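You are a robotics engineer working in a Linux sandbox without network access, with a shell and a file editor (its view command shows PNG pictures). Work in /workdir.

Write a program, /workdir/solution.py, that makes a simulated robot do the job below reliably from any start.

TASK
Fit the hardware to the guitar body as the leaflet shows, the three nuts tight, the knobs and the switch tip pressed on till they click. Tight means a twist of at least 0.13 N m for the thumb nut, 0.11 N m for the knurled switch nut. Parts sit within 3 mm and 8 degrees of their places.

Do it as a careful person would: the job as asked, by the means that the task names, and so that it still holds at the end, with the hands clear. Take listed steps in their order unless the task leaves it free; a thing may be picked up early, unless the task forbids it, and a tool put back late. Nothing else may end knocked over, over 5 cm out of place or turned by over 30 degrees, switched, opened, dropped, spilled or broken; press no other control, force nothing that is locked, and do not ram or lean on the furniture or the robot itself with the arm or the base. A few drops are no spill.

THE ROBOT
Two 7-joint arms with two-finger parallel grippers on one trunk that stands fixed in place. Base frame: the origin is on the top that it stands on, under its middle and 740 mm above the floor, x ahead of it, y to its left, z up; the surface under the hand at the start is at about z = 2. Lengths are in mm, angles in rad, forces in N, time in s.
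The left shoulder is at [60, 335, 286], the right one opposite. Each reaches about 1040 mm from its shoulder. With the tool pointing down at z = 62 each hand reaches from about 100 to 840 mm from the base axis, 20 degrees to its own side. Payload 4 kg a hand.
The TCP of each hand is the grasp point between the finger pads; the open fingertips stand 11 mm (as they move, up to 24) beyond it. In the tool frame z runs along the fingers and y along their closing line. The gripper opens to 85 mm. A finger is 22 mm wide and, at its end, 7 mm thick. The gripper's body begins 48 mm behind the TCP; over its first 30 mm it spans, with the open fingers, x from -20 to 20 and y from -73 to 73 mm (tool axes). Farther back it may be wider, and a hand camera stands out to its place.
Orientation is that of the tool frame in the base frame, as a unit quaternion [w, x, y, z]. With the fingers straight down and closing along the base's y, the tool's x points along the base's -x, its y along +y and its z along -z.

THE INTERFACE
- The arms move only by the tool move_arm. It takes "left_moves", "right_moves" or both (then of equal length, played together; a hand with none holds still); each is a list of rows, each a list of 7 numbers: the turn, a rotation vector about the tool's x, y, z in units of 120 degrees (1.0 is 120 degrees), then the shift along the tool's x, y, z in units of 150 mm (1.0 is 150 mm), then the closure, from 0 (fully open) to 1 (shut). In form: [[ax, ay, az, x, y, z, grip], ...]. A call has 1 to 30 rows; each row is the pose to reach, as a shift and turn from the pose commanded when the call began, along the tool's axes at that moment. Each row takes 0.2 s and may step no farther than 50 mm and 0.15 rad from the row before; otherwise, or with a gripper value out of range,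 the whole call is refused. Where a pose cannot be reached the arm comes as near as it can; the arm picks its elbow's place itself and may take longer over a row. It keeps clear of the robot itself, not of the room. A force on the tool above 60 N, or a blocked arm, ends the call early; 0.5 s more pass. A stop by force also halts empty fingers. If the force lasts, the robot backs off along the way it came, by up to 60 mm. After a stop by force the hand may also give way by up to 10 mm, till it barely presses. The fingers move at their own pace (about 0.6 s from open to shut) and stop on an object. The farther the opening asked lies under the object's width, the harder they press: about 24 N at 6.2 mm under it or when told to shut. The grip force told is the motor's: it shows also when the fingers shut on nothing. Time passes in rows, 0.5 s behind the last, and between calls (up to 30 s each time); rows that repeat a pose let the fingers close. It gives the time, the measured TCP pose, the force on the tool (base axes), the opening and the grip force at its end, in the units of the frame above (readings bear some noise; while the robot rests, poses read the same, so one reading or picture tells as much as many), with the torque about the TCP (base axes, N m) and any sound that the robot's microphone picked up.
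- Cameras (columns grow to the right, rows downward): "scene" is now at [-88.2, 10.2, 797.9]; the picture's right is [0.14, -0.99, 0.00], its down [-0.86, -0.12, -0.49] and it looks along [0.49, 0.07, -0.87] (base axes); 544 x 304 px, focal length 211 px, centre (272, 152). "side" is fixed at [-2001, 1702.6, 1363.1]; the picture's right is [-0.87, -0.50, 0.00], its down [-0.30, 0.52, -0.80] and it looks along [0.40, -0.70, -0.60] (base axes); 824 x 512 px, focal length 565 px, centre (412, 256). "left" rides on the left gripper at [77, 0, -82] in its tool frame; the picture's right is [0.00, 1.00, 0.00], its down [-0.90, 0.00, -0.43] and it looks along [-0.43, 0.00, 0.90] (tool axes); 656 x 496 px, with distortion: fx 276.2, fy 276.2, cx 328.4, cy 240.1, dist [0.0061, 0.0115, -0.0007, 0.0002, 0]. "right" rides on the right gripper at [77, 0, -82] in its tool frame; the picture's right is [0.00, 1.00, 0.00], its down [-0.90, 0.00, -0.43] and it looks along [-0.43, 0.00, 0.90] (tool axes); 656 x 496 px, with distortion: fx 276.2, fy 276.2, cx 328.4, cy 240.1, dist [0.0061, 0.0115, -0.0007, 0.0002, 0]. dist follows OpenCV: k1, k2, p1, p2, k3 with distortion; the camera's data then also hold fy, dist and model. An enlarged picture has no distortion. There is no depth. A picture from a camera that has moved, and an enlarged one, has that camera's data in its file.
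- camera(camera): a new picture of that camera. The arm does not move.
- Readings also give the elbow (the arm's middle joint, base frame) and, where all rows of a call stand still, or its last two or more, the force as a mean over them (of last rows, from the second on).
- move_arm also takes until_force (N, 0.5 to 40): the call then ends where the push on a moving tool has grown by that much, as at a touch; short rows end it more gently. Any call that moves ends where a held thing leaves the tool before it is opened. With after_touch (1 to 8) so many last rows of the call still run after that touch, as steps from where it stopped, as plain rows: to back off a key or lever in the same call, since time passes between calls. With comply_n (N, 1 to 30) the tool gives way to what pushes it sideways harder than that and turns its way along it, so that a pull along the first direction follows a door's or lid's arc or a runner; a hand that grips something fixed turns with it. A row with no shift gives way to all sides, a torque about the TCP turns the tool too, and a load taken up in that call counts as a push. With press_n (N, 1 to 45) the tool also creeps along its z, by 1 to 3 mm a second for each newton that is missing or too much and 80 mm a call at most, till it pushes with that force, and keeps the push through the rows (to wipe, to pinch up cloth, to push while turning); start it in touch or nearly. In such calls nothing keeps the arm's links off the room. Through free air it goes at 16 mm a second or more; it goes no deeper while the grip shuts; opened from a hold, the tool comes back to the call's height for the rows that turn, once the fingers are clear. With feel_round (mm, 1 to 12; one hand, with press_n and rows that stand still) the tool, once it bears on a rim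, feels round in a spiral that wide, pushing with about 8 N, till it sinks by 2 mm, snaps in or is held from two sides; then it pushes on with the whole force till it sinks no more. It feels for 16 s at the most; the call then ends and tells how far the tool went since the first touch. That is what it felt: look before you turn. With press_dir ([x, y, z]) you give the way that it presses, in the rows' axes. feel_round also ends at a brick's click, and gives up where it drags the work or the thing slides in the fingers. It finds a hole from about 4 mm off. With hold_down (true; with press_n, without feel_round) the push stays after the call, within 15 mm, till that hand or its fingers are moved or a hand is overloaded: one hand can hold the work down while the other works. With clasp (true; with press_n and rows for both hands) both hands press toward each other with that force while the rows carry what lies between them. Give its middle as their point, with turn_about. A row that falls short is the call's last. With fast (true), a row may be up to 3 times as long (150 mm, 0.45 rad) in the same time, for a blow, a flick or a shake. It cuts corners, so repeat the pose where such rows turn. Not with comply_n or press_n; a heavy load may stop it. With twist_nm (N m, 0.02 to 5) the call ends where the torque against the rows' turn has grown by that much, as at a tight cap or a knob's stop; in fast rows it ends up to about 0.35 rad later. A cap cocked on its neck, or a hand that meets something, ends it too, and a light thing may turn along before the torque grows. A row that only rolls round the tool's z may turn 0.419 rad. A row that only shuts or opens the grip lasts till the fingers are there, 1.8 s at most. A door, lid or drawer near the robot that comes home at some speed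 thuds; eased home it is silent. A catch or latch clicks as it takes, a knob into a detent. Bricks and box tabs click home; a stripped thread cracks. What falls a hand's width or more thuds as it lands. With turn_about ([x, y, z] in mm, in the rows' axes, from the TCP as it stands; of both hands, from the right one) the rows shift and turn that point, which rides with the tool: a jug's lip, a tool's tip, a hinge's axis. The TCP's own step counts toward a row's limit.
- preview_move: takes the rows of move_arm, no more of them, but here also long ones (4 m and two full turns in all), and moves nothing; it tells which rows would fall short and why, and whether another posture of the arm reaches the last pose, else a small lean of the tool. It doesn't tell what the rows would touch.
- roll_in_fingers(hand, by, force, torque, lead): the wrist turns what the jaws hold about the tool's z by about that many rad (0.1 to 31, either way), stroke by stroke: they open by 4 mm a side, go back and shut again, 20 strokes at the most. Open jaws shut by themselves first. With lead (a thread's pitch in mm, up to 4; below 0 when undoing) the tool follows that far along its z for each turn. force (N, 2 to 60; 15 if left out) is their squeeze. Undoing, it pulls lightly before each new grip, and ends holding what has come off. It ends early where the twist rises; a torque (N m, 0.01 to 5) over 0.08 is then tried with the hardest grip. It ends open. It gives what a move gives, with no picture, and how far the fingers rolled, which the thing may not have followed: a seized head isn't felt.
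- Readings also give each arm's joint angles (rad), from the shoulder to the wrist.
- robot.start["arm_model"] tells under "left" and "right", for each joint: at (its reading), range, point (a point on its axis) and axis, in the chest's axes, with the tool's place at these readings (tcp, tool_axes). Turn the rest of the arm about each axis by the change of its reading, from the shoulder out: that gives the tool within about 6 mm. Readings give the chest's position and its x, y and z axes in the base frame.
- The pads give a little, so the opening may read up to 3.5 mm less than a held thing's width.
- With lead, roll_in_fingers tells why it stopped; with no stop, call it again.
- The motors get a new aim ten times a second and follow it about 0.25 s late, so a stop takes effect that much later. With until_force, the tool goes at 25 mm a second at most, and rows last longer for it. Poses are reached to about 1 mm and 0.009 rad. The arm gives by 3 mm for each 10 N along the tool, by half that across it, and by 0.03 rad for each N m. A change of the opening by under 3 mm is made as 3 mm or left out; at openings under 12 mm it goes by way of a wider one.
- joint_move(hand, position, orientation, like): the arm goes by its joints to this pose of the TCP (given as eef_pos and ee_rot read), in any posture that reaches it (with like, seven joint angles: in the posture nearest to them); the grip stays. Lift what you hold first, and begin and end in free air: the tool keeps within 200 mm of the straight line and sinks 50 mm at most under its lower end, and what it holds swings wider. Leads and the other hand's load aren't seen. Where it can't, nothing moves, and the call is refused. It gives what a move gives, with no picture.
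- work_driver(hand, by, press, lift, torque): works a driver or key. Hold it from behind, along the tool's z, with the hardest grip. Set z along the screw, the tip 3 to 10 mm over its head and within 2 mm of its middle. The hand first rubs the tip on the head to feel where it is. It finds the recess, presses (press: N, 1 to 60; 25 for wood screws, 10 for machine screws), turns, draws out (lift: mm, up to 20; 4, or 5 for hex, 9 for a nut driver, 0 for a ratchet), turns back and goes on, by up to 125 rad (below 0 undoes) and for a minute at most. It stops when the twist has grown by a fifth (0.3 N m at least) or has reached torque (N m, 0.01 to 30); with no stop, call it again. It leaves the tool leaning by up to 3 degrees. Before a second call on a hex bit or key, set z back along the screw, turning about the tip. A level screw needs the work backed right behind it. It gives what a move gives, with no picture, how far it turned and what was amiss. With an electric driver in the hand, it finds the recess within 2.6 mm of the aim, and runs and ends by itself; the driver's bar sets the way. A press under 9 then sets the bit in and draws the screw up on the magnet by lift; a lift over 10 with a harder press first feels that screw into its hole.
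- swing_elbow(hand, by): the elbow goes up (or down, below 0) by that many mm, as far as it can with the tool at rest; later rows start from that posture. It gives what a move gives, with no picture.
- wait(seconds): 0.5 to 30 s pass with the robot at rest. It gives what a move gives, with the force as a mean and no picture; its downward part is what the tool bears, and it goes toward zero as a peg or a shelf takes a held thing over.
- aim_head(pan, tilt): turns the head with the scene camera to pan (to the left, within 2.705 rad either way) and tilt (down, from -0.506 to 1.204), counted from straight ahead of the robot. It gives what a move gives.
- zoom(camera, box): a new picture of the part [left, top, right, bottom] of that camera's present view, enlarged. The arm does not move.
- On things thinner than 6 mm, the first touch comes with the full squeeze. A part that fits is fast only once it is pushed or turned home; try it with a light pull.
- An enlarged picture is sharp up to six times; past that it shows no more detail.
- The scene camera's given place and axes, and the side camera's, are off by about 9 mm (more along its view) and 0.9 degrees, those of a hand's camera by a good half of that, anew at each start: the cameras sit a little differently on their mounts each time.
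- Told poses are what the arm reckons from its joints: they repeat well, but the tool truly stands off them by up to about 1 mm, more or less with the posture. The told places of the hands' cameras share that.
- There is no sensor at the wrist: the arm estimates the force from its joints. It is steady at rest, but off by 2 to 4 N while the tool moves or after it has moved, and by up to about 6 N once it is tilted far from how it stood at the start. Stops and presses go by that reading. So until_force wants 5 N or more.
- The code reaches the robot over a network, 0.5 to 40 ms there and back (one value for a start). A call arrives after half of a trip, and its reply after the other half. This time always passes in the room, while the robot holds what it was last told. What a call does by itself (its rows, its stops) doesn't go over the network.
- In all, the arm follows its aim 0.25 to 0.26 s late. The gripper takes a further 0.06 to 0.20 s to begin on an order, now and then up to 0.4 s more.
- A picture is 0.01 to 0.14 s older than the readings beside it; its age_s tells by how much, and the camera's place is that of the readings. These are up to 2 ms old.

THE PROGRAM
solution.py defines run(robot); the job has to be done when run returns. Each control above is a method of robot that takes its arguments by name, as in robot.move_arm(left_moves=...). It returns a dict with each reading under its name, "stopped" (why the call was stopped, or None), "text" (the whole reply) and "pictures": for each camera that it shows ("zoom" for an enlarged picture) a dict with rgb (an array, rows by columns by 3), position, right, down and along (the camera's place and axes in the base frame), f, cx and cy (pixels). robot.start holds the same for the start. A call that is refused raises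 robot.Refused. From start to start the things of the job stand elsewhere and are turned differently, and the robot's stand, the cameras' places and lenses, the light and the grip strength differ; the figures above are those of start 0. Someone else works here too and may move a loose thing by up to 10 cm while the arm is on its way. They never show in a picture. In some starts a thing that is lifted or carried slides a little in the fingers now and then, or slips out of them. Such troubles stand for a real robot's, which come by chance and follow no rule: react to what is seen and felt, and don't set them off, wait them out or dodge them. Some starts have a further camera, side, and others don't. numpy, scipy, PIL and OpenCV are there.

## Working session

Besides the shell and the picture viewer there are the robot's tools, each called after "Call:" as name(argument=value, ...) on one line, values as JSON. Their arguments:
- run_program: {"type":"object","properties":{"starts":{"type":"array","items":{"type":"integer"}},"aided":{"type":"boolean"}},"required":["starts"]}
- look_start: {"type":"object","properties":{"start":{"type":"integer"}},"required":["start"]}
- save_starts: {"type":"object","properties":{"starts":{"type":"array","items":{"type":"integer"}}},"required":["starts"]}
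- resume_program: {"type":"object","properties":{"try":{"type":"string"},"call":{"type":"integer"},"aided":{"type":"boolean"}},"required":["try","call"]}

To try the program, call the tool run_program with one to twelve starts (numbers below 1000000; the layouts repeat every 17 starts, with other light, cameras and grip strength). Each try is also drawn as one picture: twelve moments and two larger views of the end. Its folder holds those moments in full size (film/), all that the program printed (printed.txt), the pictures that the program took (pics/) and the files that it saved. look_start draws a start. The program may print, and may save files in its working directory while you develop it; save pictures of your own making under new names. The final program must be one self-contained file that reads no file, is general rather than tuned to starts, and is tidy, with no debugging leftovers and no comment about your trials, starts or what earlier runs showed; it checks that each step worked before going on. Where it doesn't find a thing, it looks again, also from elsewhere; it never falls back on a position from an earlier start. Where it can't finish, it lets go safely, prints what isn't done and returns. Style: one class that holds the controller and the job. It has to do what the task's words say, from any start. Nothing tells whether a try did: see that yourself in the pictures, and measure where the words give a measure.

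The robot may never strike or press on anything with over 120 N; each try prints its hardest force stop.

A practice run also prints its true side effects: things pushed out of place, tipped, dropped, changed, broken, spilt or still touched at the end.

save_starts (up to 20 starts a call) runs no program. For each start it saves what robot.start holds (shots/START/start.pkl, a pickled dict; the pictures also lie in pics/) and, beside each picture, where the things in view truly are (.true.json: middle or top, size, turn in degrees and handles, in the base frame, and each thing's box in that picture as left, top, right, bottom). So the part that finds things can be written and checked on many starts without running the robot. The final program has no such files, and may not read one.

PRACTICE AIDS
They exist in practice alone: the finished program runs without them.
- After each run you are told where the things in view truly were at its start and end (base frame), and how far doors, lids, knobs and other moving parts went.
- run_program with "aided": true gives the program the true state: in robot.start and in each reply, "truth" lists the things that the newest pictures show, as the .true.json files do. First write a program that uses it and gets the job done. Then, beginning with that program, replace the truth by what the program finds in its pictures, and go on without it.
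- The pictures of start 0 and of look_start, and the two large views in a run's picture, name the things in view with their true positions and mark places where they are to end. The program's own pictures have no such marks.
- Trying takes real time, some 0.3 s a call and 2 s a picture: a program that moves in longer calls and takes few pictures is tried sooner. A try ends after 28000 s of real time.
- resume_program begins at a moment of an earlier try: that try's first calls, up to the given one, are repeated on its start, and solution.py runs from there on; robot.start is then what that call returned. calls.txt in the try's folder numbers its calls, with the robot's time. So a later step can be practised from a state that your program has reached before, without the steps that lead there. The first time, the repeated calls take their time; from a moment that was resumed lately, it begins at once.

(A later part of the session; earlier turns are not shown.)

```bash
cd /workdir/dev; cat src/60_bench.py src/70_plans.py
```

```text
    # ------------------------------------------------------------- the bench

    def overview(self):
        """Roughly where the body lies, as the head's camera sees it."""
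        views = []
        for hand in HANDS:
            self.park(hand)
        for pan in (-0.7, 0.0, 0.7):
            self.robot.aim_head(pan=pan, tilt=1.0)
            views.append(view_of(self.robot.camera(camera="scene")["pictures"]["scene"]))
        ahead = (np.abs(self.places[..., 0] - 350) < 250) & (np.abs(self.places[..., 1]) < 850)
        return self.match_body(views, ahead, 15)[:3, 3]

    @staticmethod
    def match_body(views, allowed, degrees):
        contrast, pose = best_match(chart(views, BODY_HEIGHT)["teal"], outline_points(BODY_OUTLINE),
                                    np.radians(np.arange(0, 360, degrees)), 20, allowed)
        if contrast < 0.2:
            raise RuntimeError("the body is not to be seen")
        return shifted(pose, BODY_HEIGHT * UP)

    def survey(self, middle):
        """Pictures from high up that cover the bench on both sides of a point."""
        views, wish = [], UP + 0.12 * min(self.setbacks, 3) * unit(self.random.normal(size=3) * [1, 1, 0])
        for row, offset in enumerate(range(-500, 501, 200)):
            for x in (500, 215) if row % 2 else (215, 500):
                views += self.views_of(np.array([x, middle[1] + offset, 10.0]), 175, 400, [wish])
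        return views

    def distances(self, point):
        return np.linalg.norm(self.places[..., :2] - point[:2], axis=2)

    def find_bench(self):
        """Finds the body, the leaflet, the boards and the loose parts."""
        middle = self.overview() if self.body is None else self.leaflet[:3, 3] - [180, 0, 0]
        views = self.survey(middle)
        body = self.match_body(views, self.distances(middle) < 260, 4)
        maps = chart(views, 16.0)
        beside = ~area(carry(body, BODY_OUTLINE), MAP_CELL)
        contrast, leaflet = best_match(
            maps["paper"], grid(np.arange(0, 14, 2), np.arange(-LEAFLET_HALF_WIDTH, LEAFLET_HALF_WIDTH + 1, 2), [0]),
            np.radians(np.arange(-10, 11)), 14, beside & (self.distances(body[:3, 3]) < 480))
        if contrast < 0.3:
            raise RuntimeError("the leaflet is not to be seen")
        self.body, self.leaflet, self.loose, self.bumps = body, leaflet, [], []
        self.map_bench(maps)
        self.find_boards(views, maps["sharp"], beside & self.work_area)
        self.draw_heights()
        self.measure_body(views)
        self.take_stock(views, 8)

    def map_bench(self, maps):
        """Marks out where parts may lie, and how high the leaflet, the wall and the things of other jobs stand."""
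        depth, aside, _ = np.moveaxis(within(self.leaflet, self.places), -1, 0)
        leaflet = (depth > -6) & (np.abs(aside) < LEAFLET_HALF_WIDTH + 8)
        outside = np.abs(aside) > WORK_HALF_WIDTH
        self.marked = maps["sharp"] > 0.45
        self.clutter = np.select(
            [depth > WALL_DISTANCE, leaflet, (np.abs(aside) > WORK_HALF_WIDTH + 120) & (depth > -25),
             outside & (~maps["seen"] | grown(maps["foreign"] > 0.6, 2)), outside & grown(self.marked, 2)],
            [2000, LEAFLET_HEIGHT * ramp(depth, -6, LEAFLET_HALF_DEPTH - 6) + 5, LEAFLET_HEIGHT, CLUTTER_HEIGHT, 25])
        self.work_area = (np.abs(aside) < WORK_HALF_WIDTH + 25) & (depth < WALL_DISTANCE - 30) & ~leaflet
        self.work_area &= (aside < WORK_HALF_WIDTH) & (self.places[..., 0] > 30)
        for centre in (*self.shoulder.values(), HEAD_POLE):
            self.work_area &= self.distances(centre) > 60

    def find_boards(self, views, sharp, allowed):
        outline = rim(1, 0, BOARD_SIZE[:2] / 2 - 1, np.zeros(2), 1)[0]
        self.boards = []
        for _ in range(7):
            guess = best_match(sharp, outline, np.radians(np.arange(0, 180, 2)), 8, allowed)[1]
            if guess is None or len(self.boards) == 2:
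                break
            board = fit(views, guess, board_edges, np.zeros(3), [5, 5, 1e-3, 1e-4, 1e-4, 0.03], [5, 3, 2, 1, 0.7])
            found = np.divide(*edge_support(views, board, board_edges, 0.6)) > 0.42
            self.boards += [board] if found else []
            allowed = allowed & (self.distances(guess[:3, 3]) > (140 if found else 20))

    def measure_body(self, views, hands=HANDS):
        """Refines the body's pose, first in the views that it was found in, then in close-ups."""
        edges = body_edges(self.done, np.zeros(3), 200)
        self.body = fit(views, self.body, edges, np.zeros(3), [5, 5, 1, 1e-4, 1e-4, 0.03], [6, 4, 2.5, 1.5, 1])
        views = [view for x in (-65, 85) for view in self.stereo(carry(self.body, [x, 0, 0]), 115, hands)]
        edges = body_edges(self.done, np.zeros(3), 200)
        self.body = fit(views, self.body, edges, np.zeros(3), [3, 3, 2, 1e-4, 1e-4, 0.02], [3, 2, 1.2, 0.7, 0.5])
        self.draw_heights()
        if np.divide(*edge_support(views, self.body, edges, 0.5)) < 0.35:
            raise RuntimeError("the body is not where it seemed to be")

    # ----------------------------------------------------------- loose parts

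    def missing(self, kind):
        return kind.count - sum(thing.kind is kind for thing in self.loose + self.done)

    def take_stock(self, views, misses):
        """Examines the likeliest spots in the views till each kind is complete or too many showed nothing."""
        levels = cv2.erode(np.minimum(self.tight[::MAP_CELL, ::MAP_CELL], self.body[2, 3]), disc(12))
        maps = chart(views, cv2.GaussianBlur(cv2.dilate(levels, disc(12)), (0, 0), 3) + 9)
        body = area(carry(self.body, BODY_OUTLINE), MAP_CELL)
        maps["dark"] *= np.where(grown(body, 11) & grown(~body, 5), 0.3, 1).astype(np.float32)
        fixed = [carry(self.body @ place, solid.rims[0]) for solid, place in SOCKETS]
        fixed += [carry(self.body @ step.home, step.kind.skin) for step in self.done]
        for kind in KINDS:
            glare = 0.8 if kind is HUMBUCKER else 0.3
            layer = sum(maps[name] * (1 if name == kind.colour else glare) for name in PART_COLOURS)
            yaws = [0] if kind.round else np.radians(np.arange(0, 180, 12))
            tried, failures = np.zeros(MAP_SHAPE, bool), 0
            while self.missing(kind) > 0 and failures < misses:
                known = covered(np.vstack(fixed + [carry(part.pose, part.kind.skin) for part in self.loose]), 5)
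                contrast, guess = best_match(layer * ~known, kind.skin, yaws, 8, self.work_area & ~known & ~tried)
                if contrast < 0.12:
                    break
                tried |= covered(carry(guess, np.vstack([kind.skin, 0.4 * kind.skin])), 5)
                failures += self.examine(guess[:3, 3], kind) is None

    def floors(self, point, kind):
        """The heights at which a part near the point may rest."""
        body = area(carry(self.body, BODY_OUTLINE))[cells(point + grid([-1, 0, 1], [-1, 0, 1], [0]) * kind.radius)]
        levels = list(self.body[2, 3] + np.array([-8, 0, 8, 16, 23])) if body.any() else []
        return levels + ([] if body.all() else [0, BOARD_SIZE[2] - 0.5] + [PEG_SHOULDER] * (kind is SWITCH_RING))

    def examine(self, point, kind, doubt=14):
        """Measures the part near a point, which is likely of this kind, and notes it among the loose ones."""
        rivals = [other for other in KINDS if (other.colour, other.round) == (kind.colour, kind.round)]
        point = np.array([*point[:2], np.median(self.floors(point, kind)) + 6])
        radius = max(other.radius for other in rivals) + doubt + 6
        views = self.views_of(point, radius, 185, [UP + [0, 0.3, 0], UP - [0, 0.3, 0]])
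        if len(views) < 2:
            return None
        part = find_pose(views, kind, point, self.floors(point, kind), doubt)
        if part.share < 0.65:
            part = likeliest([part] + [find_pose(views, other, point, self.floors(point, other), doubt)
                                       for other in rivals if other is not kind])
        if part.share > 0.35 and (part.share < 0.5 or part.pose[2, 2] < 0.75):
            point, axis = carry(part.pose, part.kind.middle), part.pose[:3, 2] * (-1 if kind.round else 1)
            wish = UP + 0.7 * unit(axis * [1, 1, 0] + [1e-3, 0, 0])
            views += self.views_of(point, part.kind.radius + 14, 185, [wish], [views[0].hand])
            part = find_pose(views, part.kind, point, [carry(part.pose, part.kind.hull)[:, 2].min()], 6)
        if part.share < 0.45 or (kind.round and colour_shares(views, part.kind, part.pose)[kind.colour] < 0.35):
            return None
        return self.note(part)

    def note(self, part):
        """Adds a part to the loose ones, in place of any that was thought to lie there."""
        middle = carry(part.pose, part.kind.middle)
        if part.kind.round:
            part.pose = frame(turn(swing(UP, part.pose[:3, 2])), part.pose[:3, 3])
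        if part.kind is SWITCH_RING and abs(middle[2] - PEG_SHOULDER) < 4:
            self.bumps.append(grid(np.arange(-6, 7), np.arange(-6, 7), [PEG_HEIGHT]) + middle * [1, 1, 0])
        self.loose = [other for other in self.loose
                      if np.linalg.norm(carry(other.pose, other.kind.middle) - middle) > 8] + [part]
        self.clutter[covered(carry(part.pose, part.kind.skin), 14) & (self.clutter <= CLUTTER_HEIGHT)
                     & (np.abs(within(self.leaflet, self.places)[..., 1]) > WORK_HALF_WIDTH)] = 0
        self.draw_heights()
        return part

    def forget(self, part):
        self.loose = [other for other in self.loose if other is not part]
        self.last_seen = part.pose[:3, 3]
        self.draw_heights()

    def loose_parts(self, kind):
        """The known loose parts of a kind; if there is none, it is sought, first near where one was last."""
        def known():
            return [part for part in self.loose if part.kind is kind]

        if self.last_seen is not None:
            point, self.last_seen = self.last_seen * [1, 1, 0] + 15 * UP, None
            self.take_stock(self.views_of(point, 150, 330, [UP + [0.25, 0, 0], UP - [0.25, 0, 0]]), 3)
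        if not known():
            self.take_stock(self.survey(self.leaflet[:3, 3]), 8)
        if not known():
            self.find_bench()
        if not known():
            raise RuntimeError("it is nowhere to be seen")
        return known()

    # ----------------------------------------------------------------- plans

    def picking(self, hand, part, hold):
        """For each grip of a hold, the cheapest way to take a part by it: the cost, the tool's pose and the gap."""
        poses = (part.pose @ part.kind.spins)[None] @ hold.grips[:, None]
        cost = 0.7 * tilt_of(poses) + tilt_of(poses) ** 2 + 3 * poses[..., 2, 1] ** 2 + self.setbacks * self.random.random(poses.shape[1])
        cost[(tilt_of(poses) > 1.1) | (np.abs(poses[..., 2, 1]) > 0.65)] = np.inf
        cost[np.isfinite(cost)] += self.strain(hand, poses[np.isfinite(cost)])
        extra, gaps = np.full(cost.shape, np.inf), np.zeros(cost.shape)
        for gap, price in reversed(GRIP_GAPS):
            gap = min(gap, (FULL_OPENING - hold.width) / 2)
            free = np.isfinite(cost) & (np.isfinite(extra) | (gaps == 0).all())
            for distance in (0, 25):
                free[free] = self.clearance(shifted(poses[free], distance * way_out(poses[free])), hold.width, gap) > 0
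            extra[free], gaps[free] = price, gap
        free = np.isfinite(extra)
        extra[free] += 0.6 * (self.height_over(self.wide, poses[free], finger_points(hold.width, 4)) < 0)
        best = np.arange(len(poses)), (cost + extra).argmin(1)
        return (cost + extra)[best], poses[best], gaps[best]

    def fitting(self, hand, step, width, grips):
        """For each grip, the cheapest way to fit the part from it: the cost, the spin and the height of release."""
        poses = (self.body @ step.home @ step.kind.spins)[None] @ grips[:, None]
        cost = (1 + self.setbacks) * (1.5 * tilt_of(poses) + 1.5 * tilt_of(poses) ** 2)
        cost[tilt_of(poses) > (0.01 if step.twist else 1.15)] = np.inf
        if step.twist:
            cost[np.hypot(*grips[:, :2, 3].T) > 1.5] = np.inf
        cost[np.isfinite(cost)] += self.strain(hand, poses[np.isfinite(cost)])
        lift = np.zeros(cost.shape)
        lift[np.isfinite(cost)] = np.maximum(0, -self.clearance(poses[np.isfinite(cost)], width, RELEASE_GAP))
        cost = np.where(lift <= step.drop + 0.3 * self.setbacks, cost + 0.2 * lift, np.inf)
        if step.twist:
            cost = ndimage.maximum_filter1d(cost, 5, axis=1, mode="wrap")
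        best = np.arange(len(poses)), cost.argmin(1)
        return cost[best], step.kind.spins[best[1]], lift[best]

    def free_spots(self, step):
        """Level, empty spots on the bench and the boards, and how handy each is for taking a part to its place."""
        heights = self.tight[::MAP_CELL, ::MAP_CELL]
        uneven = (cv2.morphologyEx(heights, cv2.MORPH_GRADIENT, disc(1)) > 1) | (heights > 20) | ~self.work_area
        radius = max(38, step.kind.radius + 12) / MAP_CELL
        free = ~grown(uneven, radius)
        unmarked = free & ~grown(self.marked, radius / 2)
        spots = (self.places + heights[..., None] * UP)[::8, ::8][(unmarked if unmarked.sum() > 2000 else free)[::8, ::8]]
        spots = self.random.permutation(spots)[:50]
        attitudes = headings(4)[:, None] @ TOOL_DOWN
        target = (self.body @ step.home)[:3, 3]
        cost = np.min([self.strain(hand, frame(attitudes, spots)).min(0)
                       + self.strain(hand, frame(attitudes, target)).min() for hand in HANDS], 0)
        return spots, np.minimum(cost, 12) + 0.002 * np.linalg.norm(spots - target, axis=1)

    def resting(self, hand, width, rest, spots, spot_costs):
        """The cheapest spot and heading for setting a part down in a given way: the cost and the tool's pose."""
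        poses = frame(headings(12)[:, None], spots) @ rest
        cost = self.strain(hand, poses) + spot_costs
        cost[np.isfinite(cost)] += np.where(self.clearance(poses[np.isfinite(cost)], width, RELEASE_GAP) > -0.5, 0, np.inf)
        best = np.unravel_index(cost.argmin(), cost.shape)
        return cost[best], poses[best]

    def plan(self, step):
        """The cheapest way to take a loose part: straight to its place, or first to a spot where it lies better."""
        plans, takes = [], []
        for part in self.loose_parts(step.kind):
            self.draw_heights(without=part)
            for hand, hold in product(HANDS, step.kind.holds):
                cost, poses, gaps = self.picking(hand, part, hold)
                able = np.isfinite(cost)
                if able.any():
                    takes.append(SimpleNamespace(part=part, hand=hand, width=hold.width, grips=hold.grips[able],
                                                 cost=(cost + hold.cost)[able], poses=poses[able], gaps=gaps[able]))
                    cost = takes[-1].cost + self.fitting(hand, step, hold.width, takes[-1].grips)[0]
                    plans.append((cost.min() + 0.3 * self.parked[hand], takes[-1], cost.argmin(), True))
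        self.draw_heights()
        if min((plan[0] for plan in plans), default=np.inf) > 5:
            spots = self.free_spots(step)
            for take in takes:
                cost, poses = rests(step.kind, take.width, take.grips)
                plans += [(3 + take.cost[index] + cost[index]
                           + self.resting(take.hand, take.width, poses[index], *spots)[0], take, index, False)
                          for index in np.argsort(take.cost + cost)[:6]]
        cost, take, index, direct = min(plans, key=lambda plan: plan[0], default=(np.inf, None, 0, False))
        if not np.isfinite(cost):
            raise RuntimeError("there is no room for the fingers")
        return SimpleNamespace(part=take.part, hand=take.hand, width=take.width, pose=take.poses[index],
                               gap=take.gaps[index], direct=direct, cost=cost)
```

```bash
cd /workdir/dev; cat src/80_job.py; cat logged.py subset.py; cat sl.sh
```

```text
    # -------------------------------------------------------------- handling

    def pick(self, plan):
        """Takes a loose part, once a last look has shown that it is still there."""
        hand, part, kind = plan.hand, plan.part, plan.part.kind
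        out, grip = way_out(plan.pose), np.linalg.inv(part.pose) @ plan.pose
        self.travel(hand, shifted(plan.pose, (kind.size[2] + 28) * out), FULL_OPENING)
        view = self.look(hand, carry(part.pose, kind.middle), kind.radius + 12)
        seen = refit([view], kind, part.pose, [2, 2, 0.4, 0.01, 0.01, 1e-3 if kind.round else 0.03], [2.5, 1.5, 0.8, 0.4])
        if seen.share < 0.35:
            self.forget(part)
            raise RuntimeError("it is no longer where it was")
        goal = seen.pose @ grip
        self.line(hand, shifted(goal, (kind.size[2] + 12) * out), plan.width + 2 * plan.gap, rest=3)
        if not self.line(hand, goal, step=4, rest=1, until_force=TOUCH_FORCE):
            if (self.aim[hand][:3, 3] - goal[:3, 3]) @ out > 2.5:
                self.line(hand, shifted(self.aim[hand], 45 * out))
                self.forget(part)
                raise RuntimeError("the fingers met something on the way to it")
            self.line(hand, shifted(self.aim[hand], 0.7 * out))
        grip = np.linalg.inv(seen.pose) @ self.aim[hand]
        self.set_fingers(hand, 0)
        self.forget(part)
        if not -4.5 < self.opening(hand) - plan.width < 1.5:
            self.let_go(hand, plan.width + 2 * plan.gap)
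            raise RuntimeError("the fingers did not close on it as they should")
        self.held[hand] = SimpleNamespace(kind=kind, grip=grip, width=plan.width, fits=plan.direct)
        if not self.line(hand, shifted(self.aim[hand], 14 * UP), step=4, until_force=LIFTING_FORCE):
            self.let_go(hand, plan.width + 2 * plan.gap)
            raise RuntimeError("it does not come free")
        self.last_seen = None
        self.line(hand, shifted(self.aim[hand], 36 * unit(out + UP)), step=10)

    def let_go(self, hand, opening):
        """Opens the fingers and draws them back."""
        self.held[hand] = None
        self.set_fingers(hand, opening)
        self.line(hand, shifted(self.aim[hand], 40 * way_out(self.aim[hand])), step=8, rest=3)

    def check_grip(self, hand):
        """Measures how the part lies between the pads."""
        part = self.held[hand]
        kind, pose = part.kind, np.linalg.inv(part.grip)
        view = self.look(hand, carry(self.reading(hand) @ pose, kind.middle), kind.radius + 12)
        view.eye = self.mount[hand]
        seen = find_in_fingers(view, kind, pose)
        if seen.share < 0.35:
            part.fits = False
            raise RuntimeError("it does not lie in the fingers as it should")
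        part.grip = np.linalg.inv(seen.pose)

    def set_down(self, hand, step):
        """Sets the held part down on a free spot, as nearly upright as its grip allows, and measures it there."""
        part = self.held[hand]
        cost, goal = self.resting(hand, part.width, rests(part.kind, part.width, part.grip[None])[1][0],
                                  *self.free_spots(step))
        self.travel(hand, shifted(goal, 25 * UP))
        self.line(hand, shifted(goal, -0.5 * UP), step=2.5, rest=1, until_force=TOUCH_FORCE)
        self.last_seen = carry(self.aim[hand] @ np.linalg.inv(part.grip), part.kind.middle)
        self.let_go(hand, part.width + 2 * RELEASE_GAP + 4)
        if self.examine(self.last_seen, part.kind, 20):
            self.last_seen = None

    def locate_place(self, hand, step):
        """The body's pose as this hand sees it at the place of a step."""
        centre, radius = step.home[:3, 3] * [1, 1, 0], step.kind.radius + 3
        views = self.stereo(carry(self.body, centre + 8 * UP), radius + 14, [hand])
        edges = body_edges(self.done, centre, radius)
        body = fit(views, self.body, edges, centre, [1.5, 1.5, 0.7, 1e-4, 1e-4, 1e-4 if step.kind.round else 0.004],
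                   [2, 1.2, 0.7, 0.4, 0.3])
        if np.divide(*edge_support(views, body, edges)) < 0.25:
            views = self.views_of(carry(self.body, [20, 0, 0]), 280, 420, [UP], [hand])
            self.body = self.match_body(views, self.distances(self.body[:3, 3]) < 160, 4)
            self.measure_body(views, [hand])
            return self.body
        return body

    def upright_grip(self, hand, step):
        """The grip to reckon with: a nut is taken to be in line with the tool if it nearly is."""
        part = self.held[hand]
        pose = np.linalg.inv(part.grip)
        if step.twist and angle_between(pose[:3, 2], -UP) < 0.1:
            middle = carry(pose, part.kind.middle)
            pose = frame(turn(swing(pose[:3, 2], -UP)), middle) @ shifted(pose, -middle)
        return np.linalg.inv(pose)

    def seat_of(self, hand, step, body):
        """The tool's pose with the held part home, and how far above it the fingers have to stay."""
        grip = self.upright_grip(hand, step)
        cost, spin, lift = self.fitting(hand, step, self.held[hand].width, grip[None])
        if not np.isfinite(cost[0]):
            self.held[hand].fits = False
            raise RuntimeError("it cannot be fitted from this grip")
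        return body @ step.home @ spin[0] @ grip, lift[0]

    def insert(self, hand, step):
        """Sets the held part on its place, screws it down if it is a nut, and lets it go."""
        body = self.locate_place(hand, step)
        self.travel(hand, shifted(self.seat_of(hand, step, body)[0], (step.depth + 20) * UP))
        self.check_grip(hand)
        seat, lift = self.seat_of(hand, step, body)
        self.travel(hand, shifted(seat, (step.depth + 12) * UP))
        self.line(hand, shifted(seat, (lift - 0.5) * UP), step=2, rest=2, until_force=TOUCH_FORCE)
        if self.aim[hand][2, 3] - seat[2, 3] > max(step.depth - 3, lift + 1.5):
            self.bear_down(hand, SEATING_FORCE, feel_round=3)
        part = self.held[hand]
        self.placed = SimpleNamespace(hand=hand, body=body)
        if step.twist:
            self.tighten(hand, step)
        self.let_go(hand, part.width + 2 * RELEASE_GAP)

    def bear_down(self, hand, force, **options):
        """Pushes straight down with a force, then eases off."""
        self.play(hand, [self.aim[hand]] * 6, press_n=force, press_dir=(-self.aim[hand][2, :3]).tolist(), **options)
        pose = self.reading(hand)
        self.aim[hand] = shifted(pose, -ARM_GIVE * force * UP)
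        self.line(hand, pose)

    def tighten(self, hand, step):
        self.held[hand] = None
        for _ in range(4):
            self.state = self.robot.roll_in_fingers(hand=hand, by=25.0, force=15.0, torque=step.twist, lead=THREAD_PITCH)
            if self.state["stopped"]:
                break
        self.aim[hand] = self.reading(hand)

    def press_home(self, hand, step, body):
        """Presses on the top of a part with the shut fingertips."""
        grip = frame(TOOL_DOWN, (step.kind.size[2] + fingertip(0)) * UP)
        poses = body @ step.home @ POST.spins @ grip
        cost = self.strain(hand, poses) + np.linalg.norm(rotvec(poses[:, :3, :3] @ self.aim[hand][:3, :3].T), axis=1)
        seat = poses[np.argmin(cost + 10 * (self.clearance(poses, 0, 0) < -1))]
        self.travel(hand, shifted(seat, (step.depth + 14) * UP), 0)
        self.line(hand, shifted(seat, -14 * UP), step=1.5, until_force=CLICK_FORCE)
        self.line(hand, shifted(seat, 45 * UP), step=10, rest=3)

    def inspect(self, hand, step, body):
        """Tells whether the part sits on its place."""
        kind, home = step.kind, body @ step.home
        views = self.stereo(carry(home, kind.middle), kind.radius + 14, [hand])
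        seen = likeliest([refit(views, kind, shifted(home, rise * UP), [1, 1, 3, 0.05, 0.05, 0.02], [2, 1.2, 0.7, 0.4])
                          for rise in np.arange(0, step.depth + 3, 3)])
        self.inspected = seen.share, within(home, seen.pose[:3, 3]), angle_between(seen.pose[:3, 2], UP)
        return seen.share > 0.45 and np.linalg.norm(self.inspected[1]) < 2.2 and self.inspected[2] < 0.1

    # --------------------------------------------------------------- the job

    def attempt(self, step):
        """Brings a part one move nearer to its place; tells whether it is fitted now."""
        if not self.placed:
            if not any(self.held.values()):
                self.pick(self.plan(step))
            hand = next(hand for hand in HANDS if self.held[hand])
            if not self.held[hand].fits:
                self.set_down(hand, step)
                return False
            self.insert(hand, step)
        hand, body = self.placed.hand, self.placed.body
        if step.clicks:
            self.press_home(hand, step, body)
        seated, self.placed = self.inspect(hand, step, body), None
        if not seated:
            self.last_seen = carry(body, step.home[:3, 3])
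            raise RuntimeError("it does not sit on its place")
        return True

    def persist(self, name, action):
        """Repeats an action till it tells that it is done; tells whether that came about."""
        self.setbacks = 0
        for _ in range(ATTEMPTS):
            try:
                if action():
                    return True
            except RuntimeError as trouble:
                print(f"{name}: {trouble}")
                self.setbacks += 1
        return False

    def prepare(self):
        for hand in HANDS:
            if self.mount[hand] is CAMERA_MOUNT:
                self.calibrate(hand)
        self.find_bench()
        return True

    def run(self):
        if self.persist("the bench", self.prepare):
            for step in STEPS:
                if not self.persist(step.kind.name, lambda: self.attempt(step)):
                    break
                self.done.append(step)
                self.draw_heights()
        for hand in HANDS:
            self.park(hand)
        undone = [step.kind.name for step in STEPS[len(self.done):]]
        print("Not fitted: " + ", ".join(undone) if undone else "All parts are fitted.")


def run(robot):
    GuitarFitter(robot).run()

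# ---- development logging
import pickle, time, traceback, re
np.set_printoptions(precision=2, suppress=True, linewidth=250)
LOG=open('log.txt','w'); VIEWS=[]; DEPTH=[0]
def say(*a): print(' '*DEPTH[0]+' '.join(str(x) for x in a),file=LOG,flush=True)
def brief(x):
    if isinstance(x,np.ndarray):
        if x.shape==(4,4): return f"<{x[:3,3]} z{x[:3,2]} yaw{np.degrees(np.arctan2(x[1,0],x[0,0])):.2f}>"
        return str(x) if x.size<8 else f"arr{x.shape}"
    if isinstance(x,SimpleNamespace):
        if hasattr(x,'skin'): return x.name
        if hasattr(x,'rgb'): return f"v{getattr(x,'index','')}"
        if hasattr(x,'home'): return f"step{[s is x for s in STEPS].index(True)}"
        return '{'+' '.join(f"{k}={brief(v)}" for k,v in vars(x).items())+'}'
    if isinstance(x,(list,tuple)): return '['+' '.join(brief(v) for v in x[:13])+']'
    if isinstance(x,float): return f"{x:.3f}".rstrip('0')
    return 'fn' if callable(x) else str(x)
class Rec:
    def __init__(s,r): s._r=r; s.start=r.start; s.Refused=r.Refused; s.nz=0; s.n=0; s.truth=[]
    def __getattr__(s,n):
        f=getattr(s._r,n)
        def g(**k):
            try: o=f(**k)
            except s.Refused as e: say('REFUSED',n,e); raise
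            s.n+=1
            if n=='preview_move':
                if 'short' in o['text']: say('PREVIEW',len(list(k.values())[0]),o['text'][:250])
                return o
            if n=='zoom': s.nz+=1; s.truth=o.get('truth') or []
            h=k.get('hand') or ('left' if 'left_moves' in k else 'right')
            opt={a:b for a,b in k.items() if not a.endswith('moves')}
            extra={a:b for a,b in o.items() if not a.startswith(('left','right','chest','head')) and a not in('text','pictures','t','truth','stopped','stops so far') and not a.startswith('stopped')}
            if n in('move_arm','roll_in_fingers','joint_move') and (opt or o.get('stopped') or extra):
                say(f"#{s.n} {n} {h} {brief(list(opt.values()))} -> t{o['t']} {o[h+'_eef_pos']} F{o[h+'_force']} M{o[h+'_moment']} w{o[h+'_grip_width']} STOP={str(o.get('stopped'))[:95]} {extra}")
                if n=='roll_in_fingers' or 'press_n' in k: say('   TEXT',' | '.join(l for l in o['text'].split('\n') if not l.startswith(('left_','right_','chest','head','t:','truth','left joints','right joints'))) [:700])
            return o
        return g
def traced(f,name,method):
    def g(*a,**k):
        args=brief(list(a[1:] if method else a)+list(k.values()))
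        if name in NEST: say(f"{name} {args}"+(f" #{a[0].robot.n} cpu{time.process_time():.0f}" if method else '')); DEPTH[0]+=1
        try: r=f(*a,**k)
        except RuntimeError as e:
            if name in NEST: say('!!',e)
            raise
        finally: DEPTH[0]-=name in NEST
        if name in NEST:
            if r is not None: say(' =',brief(r))
        else: say(f"{name} {args} = {brief(r)}")
        if name in AFTER: say(' ',AFTER[name](*a))
        return r
    return g
def truth_of(f,kind,p):
    c=[t for t in f.robot.truth if t['name']==kind.name]
    if not c: return ''
    t=min(c,key=lambda t:np.linalg.norm(np.array(t['centre'])-p)); return f"TRUE {t['centre']} yaw{t['yaw']} T{t['tilt']} z{t['foot_top_z']}"
NEST='calibrate find_bench measure_body take_stock examine attempt plan pick check_grip set_down locate_place insert bear_down tighten press_home inspect'.split()
AFTER=dict(calibrate=lambda f,h:f"mount {f.mount[h][:3,3]-CAMERA_MOUNT[:3,3]}",
  measure_body=lambda f,*a:f"body {brief(f.body)} boards {brief(f.boards)} leaflet {brief(f.leaflet)}",
  pick=lambda f,p:f"width {f.opening(p.hand)} inhand {brief(np.linalg.inv(f.held[p.hand].grip))}",
  check_grip=lambda f,h:f"inhand {brief(np.linalg.inv(f.held[h].grip))} "+truth_of(f,f.held[h].kind,f.aim[h][:3,3])+f" est {carry(f.aim[h]@np.linalg.inv(f.held[h].grip),f.held[h].kind.middle)}",
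  inspect=lambda f,h,s,b:f"inspected {brief(getattr(f,'inspected',None))} "+truth_of(f,s.kind,carry(b,s.home[:3,3]))+f" home {carry(b@s.home,s.kind.middle)}")
for _n in NEST+['seat_of','unwind']:
    if hasattr(GuitarFitter,_n): setattr(GuitarFitter,_n,traced(getattr(GuitarFitter,_n),_n,True))
_pic=GuitarFitter.picture
def _picture(f,hand,box):
    before=f.aim[hand]; v=_pic(f,hand,box); v.index=f.robot.nz-1
    VIEWS.append(dict(index=v.index,hand=hand,tool=v.tool,eye=v.eye,focal=v.focal,centre=v.centre,opening=v.opening,joints=f.state[hand+'_joint angles'],call=f.robot.n))
    d=v.tool[:3,3]-before[:3,3]
    say(f"pic v{v.index} {hand} at {v.tool[:3,3].round()} tilt{np.degrees(tilt_of(v.tool)):.0f} aimerr {d} q{np.round(f.state[hand+'_joint angles'],1)}")
    return v
GuitarFitter.picture=_picture
_es=edge_support
def edge_support(views,pose,edges,tolerance=0.3):
    r=_es(views,pose,edges,tolerance)
    if 'part_edges' not in edges.__qualname__: say(f"support {edges.__qualname__[:12]} {r[0]:.0f}/{r[1]:.0f}={r[0]/(r[1]+1e-9):.2f}")
    return r
find_pose=traced(find_pose,'find_pose',False)
_refit=refit
def refit(views,kind,pose,spread,reaches):
    r=_refit(views,kind,pose,spread,reaches)
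    if spread[0]!=5: say(f"refit {brief(views)} moved {r.pose[:3,3]-pose[:3,3]} rot {np.degrees(rotvec(r.pose@np.linalg.inv(pose)))} share {r.share:.2f}")
    return r
_fly=GuitarFitter.fly
def _fly2(f,hand,goal,opening=None):
    r=_fly(f,hand,goal,opening)
    if not r: say('FLY failed',hand,brief(goal),'strain',f.strain(hand,goal),'at',brief(f.reading(hand)),f.state[hand+'_joint angles'])
    return r
GuitarFitter.fly=_fly2
def run(robot):
    f=GuitarFitter(Rec(robot))
    if 'TWEAK' in globals(): TWEAK(f)
    try: f.run()
    except Exception: say(traceback.format_exc()); print(traceback.format_exc()[-600:])
    finally:
        pickle.dump(dict(views=VIEWS,body=f.body,mount=f.mount,boards=f.boards,leaflet=f.leaflet),open('log.pkl','wb')); say('END cpu',time.process_time(),'calls',f.robot.n,'pics',f.robot.nz)

ATTEMPTS=3
def TWEAK(f):
    import os
    global STEPS
    say('cwd',os.getcwd())
    k=int(abs(f.state['left_eef_pos'][0])*10)%4
    m=re.search(r'start(\d+)',os.getcwd())
    if m: k=SUBSET.get(int(m.group(1)),k)
    ALL=list(STEPS)
    STEPS[:]=[ALL[i] for i in ([4,9,12,13],[7,10,11,15],[5,6,8,14],[13,14,15,16])[k]]
    _m=GuitarFitter.missing
    GuitarFitter.missing=lambda f,kind: _m(f,kind) if any(s.kind is kind for s in STEPS) else 0
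    _p=GuitarFitter.persist
    def persist(f,name,action):
        r=_p(f,name,action)
        if not r and name!='the bench':
            say('GIVEN UP',name); f.placed=None
            for h in HANDS:
                if f.held[h]: f.held[h]=None; f.set_fingers(h,60)
            return True
        return r
    GuitarFitter.persist=persist
SUBSET={1:0,2:1,3:2,4:3,5:0,6:1,8:2,10:1}
#!/bin/bash
# short log: sl.sh RUN [from-regex] [lines]
sed -n "/${2:-^attempt}/,\$p" /workdir/runs/$1/log.txt | grep -vE "^ *(find_pose|seat_of|pick \[|plan \[|take_stock|examine|pic |unwind|refit|PREVIEW|TEXT|locate_place|insert|check_grip|= <|bear_down|tighten|press_home|inspect \[|= True|= False|set_down)|joint_move|move_arm \w+ \[\] .*STOP=None|STOP=None \{\}" | sed -E "s/\{'stopped in row[^}]*\}//; s/stopped in row [0-9]+ \((left|right) hand\): //; s/the force on the tool changed by as much as was asked[^{]*/FORCE /; s/; the command[^{]*/ /; s/M\[[^]]*\] //; s/merit=[0-9.]* //; s/^ +/ /; s/, /,/g; s/  +/ /g" | cut -c1-${4:-230} | head -${3:-100}
```

```bash
cd /workdir/dev; cat src/24_shapes.py src/28_edges.py src/29a_colours.py
```

```text
def lathe(profile, core=(0.0, 0.0), at=(0.0, 0.0)):
    """A profile of (radius, height) corners, swept round a rectangle with these half sides.

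    A profile that runs upward bounds material, one that runs downward bounds a hole.
    """
    return np.array(profile, float).reshape(-1, 2), np.array(core, float), np.array(at, float)


def rim(radius, height, core, at, spacing):
    """Points and steps along a rectangle that is grown by a radius."""
    count = max(1, int(np.ceil(radius * np.pi / 2 / min(spacing, 0.5 * radius + 1e-9))))
    angles = np.r_[np.arange(4)[:, None] + np.linspace(0, 1, count + 1)] * np.pi / 2
    centres = at + core * np.array([[1, 1], [-1, 1], [-1, -1], [1, -1]])
    corners = (centres[:, None] + radius * np.stack([np.cos(angles), np.sin(angles)], -1)).reshape(-1, 2)
    corners = np.c_[corners, np.full(len(corners), height)]
    return dashes(corners, np.roll(corners, -1, 0), spacing)


def dashes(starts, ends, spacing):
    """The middles and the steps of short pieces of straight lines."""
    starts, ends = np.asarray(starts, float), np.asarray(ends, float)
    counts = np.ceil(np.linalg.norm(ends - starts, axis=1) / spacing - 0.05).astype(int)
    line = np.repeat(np.arange(len(starts)), counts)
    piece = np.arange(len(line)) - np.repeat(np.cumsum(counts) - counts, counts) + 0.5
    steps = (ends - starts)[line] / counts[line, None]
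    return starts[line] + piece[:, None] * steps, steps


def joined(pieces):
    return tuple(np.concatenate(column) for column in zip(*pieces))


def shape(lathes, marks=(), spacing=1.2):
    """A solid with its sharp rims; marks are flat details that hide nothing."""
    rims, walls = [], []
    for profile, core, at in [*lathes, *marks]:
        heading = np.arctan2(*np.diff(profile, axis=0).T)
        sharp = np.r_[True, np.abs(wrap(np.diff(heading))) > 0.17, True][:len(profile)]
        corners = np.unique(profile[sharp & (profile[:, 0] > 0)], axis=0)
        rims += [rim(radius, height, core, at, spacing) for radius, height in corners]
    for profile, core, at in lathes:
        walls += [[*at, *core, *low, *high] for low, high in zip(profile, profile[1:]) if low[1] != high[1]]
    return SimpleNamespace(rims=joined(rims), walls=np.array(walls).reshape(-1, 8), spacing=spacing)


def inside(solid, points, depth=0.1):
    """Which of the points lie in the material of a solid."""
    x, y, z = np.moveaxis(np.asarray(points, np.float32), -1, 0)
    winding, radii = np.zeros(x.shape, np.int8), {}
    for *base, r0, z0, r1, z1 in solid.walls.tolist():
        at_x, at_y, half_x, half_y = key = tuple(base)
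        if key not in radii:
            radii[key] = np.hypot(np.maximum(np.abs(x - at_x) - half_x, 0), np.maximum(np.abs(y - at_y) - half_y, 0))
        sign = 1 if z1 > z0 else -1
        bound = r0 - sign * depth + (r1 - r0) / (z1 - z0) * (z - z0)
        winding += np.int8(sign) * ((z >= min(z0, z1)) & (z < max(z0, z1)) & (radii[key] < bound))
    return winding > 0


def edges_seen(solid, eye, tolerance=0.3):
    """Points and steps along the rims and the contours of a solid that an eye in its frame sees.

    Edges that the eye sees within the tolerance of one another share their length.
    """
    walls = solid.walls[(solid.walls[:, 7] > solid.walls[:, 5]) & (solid.walls[:, 4] > 0)]
    at, core, (r0, z0, r1, z1) = walls[:, :2], walls[:, 2:4], walls[:, 4:].T
    offset = eye[:2] - at
    sides = []
    for side in (-1, 1):
        corner = np.zeros_like(at)
        for _ in range(2):
            away = offset - corner
            cosine = (r0 + (r1 - r0) / (z1 - z0) * (eye[2] - z0)) / (np.hypot(*away.T) + 1e-9)
            angle = np.arctan2(away[:, 1], away[:, 0]) + side * np.arccos(np.clip(cosine, -1, 1))
            normal = np.c_[np.cos(angle), np.sin(angle)]
            corner = core * np.sign(normal)
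        ends = [np.c_[at + corner + radius[:, None] * normal, height][np.abs(cosine) < 1]
                for radius, height in ((r0, z0), (r1, z1))]
        sides.append(dashes(*ends, solid.spacing))
    points, steps = joined([solid.rims, *sides])
    seen = ~hidden(solid, points, eye)
    points, steps = points[seen], steps[seen]
    across = np.linalg.svd(eye[None])[2][1:].T
    scale = (eye @ eye / ((eye - points) @ eye))[:, None]
    along = (steps + points * (steps @ eye / (eye @ eye))[:, None]) @ across
    return points, steps / crowding(scale * points @ across, along, 1.5 * solid.spacing, tolerance)[:, None]


def crowding(places, steps, reach, tolerance):
    """How many plane edges run together at each of their points."""
    length, along = np.linalg.norm(steps, axis=1), unit(steps)
    one, other = cKDTree(places).query_pairs(np.hypot(reach, 2 * tolerance), output_type="ndarray").T
    gap = places[one] - places[other]
    lengthwise = np.abs((gap * along[one]).sum(1))
    across = np.abs(gap[:, 0] * along[one, 1] - gap[:, 1] * along[one, 0])
    share = np.maximum(0, 1 - lengthwise / reach) * np.maximum(0, 1 - across / (2 * tolerance))
    share *= (along[one] * along[other]).sum(1) ** 4
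    total = length + np.bincount(one, share * length[other], len(places))
    return np.maximum(1, (total + np.bincount(other, share * length[one], len(places))) / reach)


def hidden(solid, points, eye):
    return inside(solid, points + SIGHT_STEPS[:, None, None] * unit(eye - points)).any(0)


def project(view, points):
    """The pixels of points in a view, and the pixels per mm there."""
    seen = within(view.eye, points)
    scale = view.focal / np.maximum(seen[..., 2], 1.0)
    return seen[..., :2] * scale[..., None] + view.centre, scale


def on_level(view, pixels, height):
    """The points at a height that a view shows at these pixels."""
    pixels = np.asarray(pixels, float)
    rays = np.concatenate([(pixels - view.centre) / view.focal, np.ones(pixels.shape[:-1] + (1,))], -1)
    rays = rays @ view.eye[:3, :3].T
    return view.eye[:3, 3] + rays * (height - view.eye[2, 3]) / np.minimum(rays[..., 2:], -0.02)


def tones(rgb):
    """Brightness, redness and yellowness on a scale on which shade is a mere offset."""
    levels = np.arange(256, dtype=np.float32)
    red, green, blue = np.moveaxis(0.65 * np.log((levels + 14) / (310 - levels))[rgb], -1, 0)
    return cv2.GaussianBlur(np.dstack([(red + green + blue) / 3, red - green, green - blue]), (0, 0), 0.9)


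def view_of(shot):
    """A picture with its camera's data, prepared for measuring."""
    axes = Rotation.from_matrix(np.c_[shot["right"], shot["down"], shot["along"]]).as_matrix()
    shades = tones(shot["rgb"])
    return SimpleNamespace(rgb=shot["rgb"], tones=shades, soft=cv2.GaussianBlur(shades, (0, 0), 2), focal=shot["f"],
                           centre=np.array([shot["cx"], shot["cy"]]) - 0.5, eye=frame(axes, shot["position"]))


def sample(image, pixels):
    pixels = np.asarray(pixels, np.float32)
    values = cv2.remap(image, pixels.reshape(len(pixels), -1, 2), None, cv2.INTER_LINEAR,
                       borderMode=cv2.BORDER_REPLICATE)
    return values.reshape(pixels.shape[:-1] + image.shape[2:])


def trace(view, pose, edges):
    """The edges of a posed thing in a view: points, pixels, normals, pixels per mm and lengths in mm."""
    points, steps = edges(view, pose)
    points = carry(pose, points)
    pixels, scale = project(view, points)
    along = project(view, points + steps @ pose[:3, :3].T)[0] - pixels
    keep = ((pixels > 3) & (pixels < np.array(view.rgb.shape[1::-1]) - 4)).all(1)
    along, scale = along[keep], scale[keep]
    return points[keep], pixels[keep], unit(along)[:, ::-1] * [1, -1], scale, np.linalg.norm(along, axis=1) / scale


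def nearest_edges(view, pixels, normals, reach):
    """How far along each normal the likeliest edge lies, and how clear it is, from 0 to 1."""
    stride = max(0.5, reach.max() / 12)
    offsets = np.arange(-np.ceil(1.5 * reach.max() / stride) - 2, np.ceil(1.5 * reach.max() / stride) + 3) * stride
    image = view.tones if stride < 1.5 else view.soft
    line = pixels[:, None] + offsets[:, None] * normals[:, None]
    aside = 1.5 * max(1.0, stride) * normals[:, None, ::-1] * [1, -1]
    left, middle, right = (sample(image, line + side * aside) for side in (-1, 0, 1))
    profile = (left + middle + right) / 3
    across = np.linalg.norm(profile[:, 2:] - profile[:, :-2], axis=2) / (2 * stride)
    lengthwise = np.linalg.norm(right - left, axis=2)[:, 1:-1] / (3 * max(1.0, stride))
    clear = across ** 2 / (across ** 2 + (2.5 * lengthwise) ** 2 + FAINT_EDGE ** 2)
    peak = (across[:, 1:-1] >= across[:, 2:]) & (across[:, 1:-1] > across[:, :-2])
    merit = peak * (clear * across ** 0.4)[:, 1:-1] * np.exp(-0.5 * (offsets[2:-2] / (0.7 * reach[:, None])) ** 2)
    rows, best = np.arange(len(pixels)), merit.argmax(1) + 1
    before, top, after = (across[rows, best + step] for step in (-1, 0, 1))
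    fine = np.clip(0.5 * (before - after) / np.minimum(before - 2 * top + after, -1e-9), -0.5, 0.5)
    return offsets[1:-1][best] + fine * stride, clear[rows, best] * (merit.max(1) > 0)


def edge_support(views, pose, edges, tolerance=0.3):
    """The length of a posed thing's edges that the views bear out, and their whole length, per view."""
    found = whole = 0.0
    for view in views:
        _, pixels, normals, scale, length = trace(view, pose, edges)
        if len(pixels):
            slack = np.hypot(tolerance * scale, 0.5)
            miss, clear = nearest_edges(view, pixels, normals, 1.5 * slack)
            found += length @ (clear * np.exp(-0.5 * (miss / slack) ** 2))
            whole += length.sum()
    return found / len(views), whole / len(views)


def fit(views, pose, edges, pivot, spread, reaches):
    """Moves a pose till the thing's edges lie on those in the views.

    The spread tells how far it may shift along and turn about the base axes through the pivot;
    the edges are sought within each of the reaches in turn.
    """
    moved, stiffness = np.zeros(6), np.diag(1 / np.asarray(spread, float) ** 2)
    for reach in reaches:
        centre, rows = carry(pose, pivot), []
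        for view in views:
            points, pixels, normals, scale, length = trace(view, pose, edges)
            if len(pixels):
                miss, clear = nearest_edges(view, pixels, normals, np.maximum(reach * scale, 1.2))
                slope = np.c_[normals, -(normals * (pixels - view.centre)).sum(1) / view.focal] @ view.eye[:3, :3].T
                noise = np.hypot(0.35 * reach, 0.3 / scale)
                rows.append((np.c_[slope, np.cross(points - centre, slope)] / noise[:, None],
                             miss / scale / noise, clear * length / 4))
        if not rows:
            break
        slopes, misses, weights = joined(rows)
        step = np.zeros(6)
        for width in (3.0, 1.5, 1.0):
            weighted = slopes.T * weights / (1 + ((misses - slopes @ step) / width) ** 2)
            step = np.linalg.solve(weighted @ slopes + stiffness, weighted @ misses - stiffness @ moved)
        moved += step
        pose = frame(turn(step[3:]), centre + step[:3]) @ shifted(pose, -centre)
    return pose


def edge_maps(view, slack):
    """For eight directions, how clear an edge lies within some pixels of each cell, and the cells' size."""
    size = max(1.0, slack / 1.5)
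    image = cv2.resize(view.tones, None, fx=1 / np.sqrt(size), fy=1 / np.sqrt(size), interpolation=cv2.INTER_AREA)
    dx, dy = (cv2.Sobel(image, -1, *order) / (8 * np.sqrt(size)) for order in ((1, 0), (0, 1)))
    xx, xy, yy = (cv2.blur((one * other).sum(2), (3, 3)) for one, other in ((dx, dx), (dx, dy), (dy, dy)))
    maps = []
    for angle in np.arange(8) * np.pi / 8:
        across = xx * np.cos(angle) ** 2 + xy * np.sin(2 * angle) + yy * np.sin(angle) ** 2
        clear = across / (across + 4 * np.abs(xx + yy - across) + (2 * FAINT_EDGE) ** 2)
        clear = cv2.dilate(clear, cv2.getStructuringElement(cv2.MORPH_ELLIPSE, (2 * int(slack / np.sqrt(size) / 2) + 1,) * 2))
        clear = cv2.resize(clear, None, fx=1 / np.sqrt(size), fy=1 / np.sqrt(size), interpolation=cv2.INTER_AREA)
        maps.append(cv2.GaussianBlur(clear, (0, 0), 0.7))
    return np.array(maps, np.float32), size


def search(views, poses, shifts, edges, pivot, tolerance):
    """Gives each pose the shift at which it matches the views' edges best; the best come first."""
    merit = np.zeros((len(poses), len(shifts)), np.float32)
    centre = np.mean([carry(pose, pivot) for pose in poses], 0)
    for view in views:
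        origin, scale = project(view, centre)
        maps, size = edge_maps(view, tolerance * scale)
        moves = np.rint((project(view, centre + shifts)[0] - origin) / size).astype(int)
        border = np.abs(moves).max() + 2
        maps = np.pad(maps - 0.22, ((0, 0), (border, border), (border, border)))
        moves = (moves @ [1, maps.shape[2]]).astype(np.int32)
        for row, pose in enumerate(poses):
            _, pixels, normals, _, length = trace(view, pose, edges)
            column, line = ((pixels + 0.5) / size + border).astype(int).T
            layer = np.rint(np.arctan2(normals[:, 1], normals[:, 0]) / np.pi * 8).astype(int) % 8
            cells = np.ravel_multi_index((layer, line, column), maps.shape).astype(np.int32)
            merit[row] += length.astype(np.float32) @ maps.take(cells[:, None] + moves)
    return shifted(np.asarray(poses), shifts[merit.argmax(1)])[np.argsort(-merit.max(1))]


def disc(radius):
    return cv2.getStructuringElement(cv2.MORPH_ELLIPSE, (2 * int(radius) + 1,) * 2)


def colours(view):
    """How far each pixel is of each colour, judged against the wood in the view."""
    light, red, yellow = np.moveaxis(view.tones, -1, 0)
    wooden = (red > 0.08) & (yellow > 0.12) & (yellow < 2.2 * red) & (light > -0.8)
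    wood = np.median(view.tones[wooden], 0) if wooden.mean() > 0.03 else np.array([0.1, 0.25, 0.33])
    teal = ramp(-red, 0.2, 0.4)
    dark = ramp(wood[0] - light, 0.7, 1.1)
    grey = ramp(wood[1] - red, 0.25 * wood[1], 0.55 * wood[1])
    return {"teal": teal,
            "dark": dark * ramp(-red, -0.75 * wood[1], -0.45 * wood[1]),
            "pale": grey * (1 - dark) * (1 - teal),
            "gold": ramp(np.hypot(yellow - wood[2], np.maximum(red - wood[1], 0)), 0.14, 0.32) * (yellow > wood[2]),
            "paper": grey * ramp(light - wood[0], -0.35, -0.1)}


def islands(view, scale):
    """The pixels on sharp edges, and those of the small things that they enclose; scale is in pixels per mm."""
    slope = np.sqrt(sum((cv2.Sobel(view.tones, -1, *order) ** 2).sum(2) for order in ((1, 0), (0, 1)))) / 8
    sharp = cv2.dilate((slope > 0.03).astype(np.uint8), disc(1))
    _, labels, boxes, _ = cv2.connectedComponentsWithStats(1 - sharp, connectivity=4)
    enclosed = np.hypot(boxes[:, 2], boxes[:, 3]) < 115 * scale
    enclosed[np.r_[labels[0], labels[-1], labels[:, 0], labels[:, -1]]] = False
    enclosed[0] = True
    return sharp, cv2.morphologyEx(enclosed[labels].astype(np.float32), cv2.MORPH_OPEN, disc(4.5 * scale + 1))


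def cells(points, size=1):
    """The rows and columns at these points in a map of the bench with cells of that size."""
    index = np.rint((np.asarray(points)[..., :2] - MAP_CORNER) / size).astype(int)
    return tuple(np.clip(index[..., axis], 0, MAP_EXTENT[axis] // size - 1) for axis in (0, 1))


def map_places():
    """The points on the bench under the cells of a colour map."""
    axes = [corner + MAP_CELL * np.arange(count) for corner, count in zip(MAP_CORNER, MAP_SHAPE)]
    return grid(*axes, [0]).reshape(*MAP_SHAPE, 3)


def area(corners, size=1):
    """The cells of a map that lie within a polygon."""
    mask = np.zeros(np.array(MAP_EXTENT) // size, np.uint8)
    polygon = np.rint(16 * (np.asarray(corners)[:, 1::-1] - MAP_CORNER[::-1]) / size).astype(np.int32)
    return cv2.fillPoly(mask, [polygon], 1, shift=4) > 0


def covered(points, margin):
    """The cells of a colour map that lie within a margin of some points."""
    mask = np.zeros(MAP_SHAPE, bool)
    mask[cells(points, MAP_CELL)] = True
    return grown(mask, margin / MAP_CELL)


def grown(mask, radius):
    return cv2.distanceTransform((~mask).astype(np.uint8), cv2.DIST_L2, 3) <= radius


def chart(views, levels):
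    """Maps of the bench from above at these levels: one for each colour, and one of sharp edges."""
    places = map_places() + np.asarray(levels)[..., None] * UP
    maps, total = {}, np.full(MAP_SHAPE, 1e-3, np.float32)
    for view in views:
        size = np.array(view.rgb.shape[1::-1])
        rows, columns = cells(on_level(view, grid([0, size[0]], [0, size[1]]), 0.0), MAP_CELL)
        window = np.s_[rows.min():rows.max() + 1, columns.min():columns.max() + 1]
        pixels, _ = project(view, places[window])
        steep = -unit(places[window] - view.eye[:3, 3])[..., 2]
        weight = ramp(np.minimum(pixels, size - pixels).min(-1), 2, 30) * steep ** 6
        layers = colours(view)
        layers["sharp"], island = islands(view, view.focal / view.eye[2, 3])
        layers["foreign"] = np.max([layers[name] for name in ("teal", "dark", "pale")], 0)
        for name, layer in layers.items():
            layer = (layer * island if name in PART_COLOURS else layer).astype(np.float32)
            maps.setdefault(name, np.zeros(MAP_SHAPE, np.float32))[window] += weight * sample(layer, pixels)
        total[window] += weight
    return {"seen": total > 0.01, **{name: layer / total for name, layer in maps.items()}}


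def best_match(layer, footprint, yaws, margin, allowed):
    """Where a footprint of points stands out most on a map from its margin: the contrast and the pose."""
    half = int((np.linalg.norm(footprint[:, :2], axis=1).max() + margin) / MAP_CELL) + 2
    left, top, width, height = cv2.boundingRect(allowed.astype(np.uint8))
    window = np.s_[max(top - half, 0):top + height + half, max(left - half, 0):left + width + half]
    best = (0.0, None)
    for yaw in yaws if allowed.any() else ():
        inner = np.zeros((2 * half + 1,) * 2, np.uint8)
        inner[tuple(np.rint(footprint[:, :2] @ turn(yaw * UP)[:2, :2].T / MAP_CELL).astype(int).T + half)] = 1
        inner = cv2.morphologyEx(inner, cv2.MORPH_CLOSE, disc(1))
        outer = cv2.dilate(inner, disc(margin / MAP_CELL)) - cv2.dilate(inner, disc(1))
        contrast = cv2.filter2D(layer[window], -1, inner / inner.sum() - outer / outer.sum()) * allowed[window]
        _, value, _, (column, row) = cv2.minMaxLoc(contrast)
        if value > best[0]:
            place = MAP_CORNER + MAP_CELL * np.array([row + window[0].start, column + window[1].start])
            best = (value, frame(turn(yaw * UP), [*place, 0]))
    return best
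```

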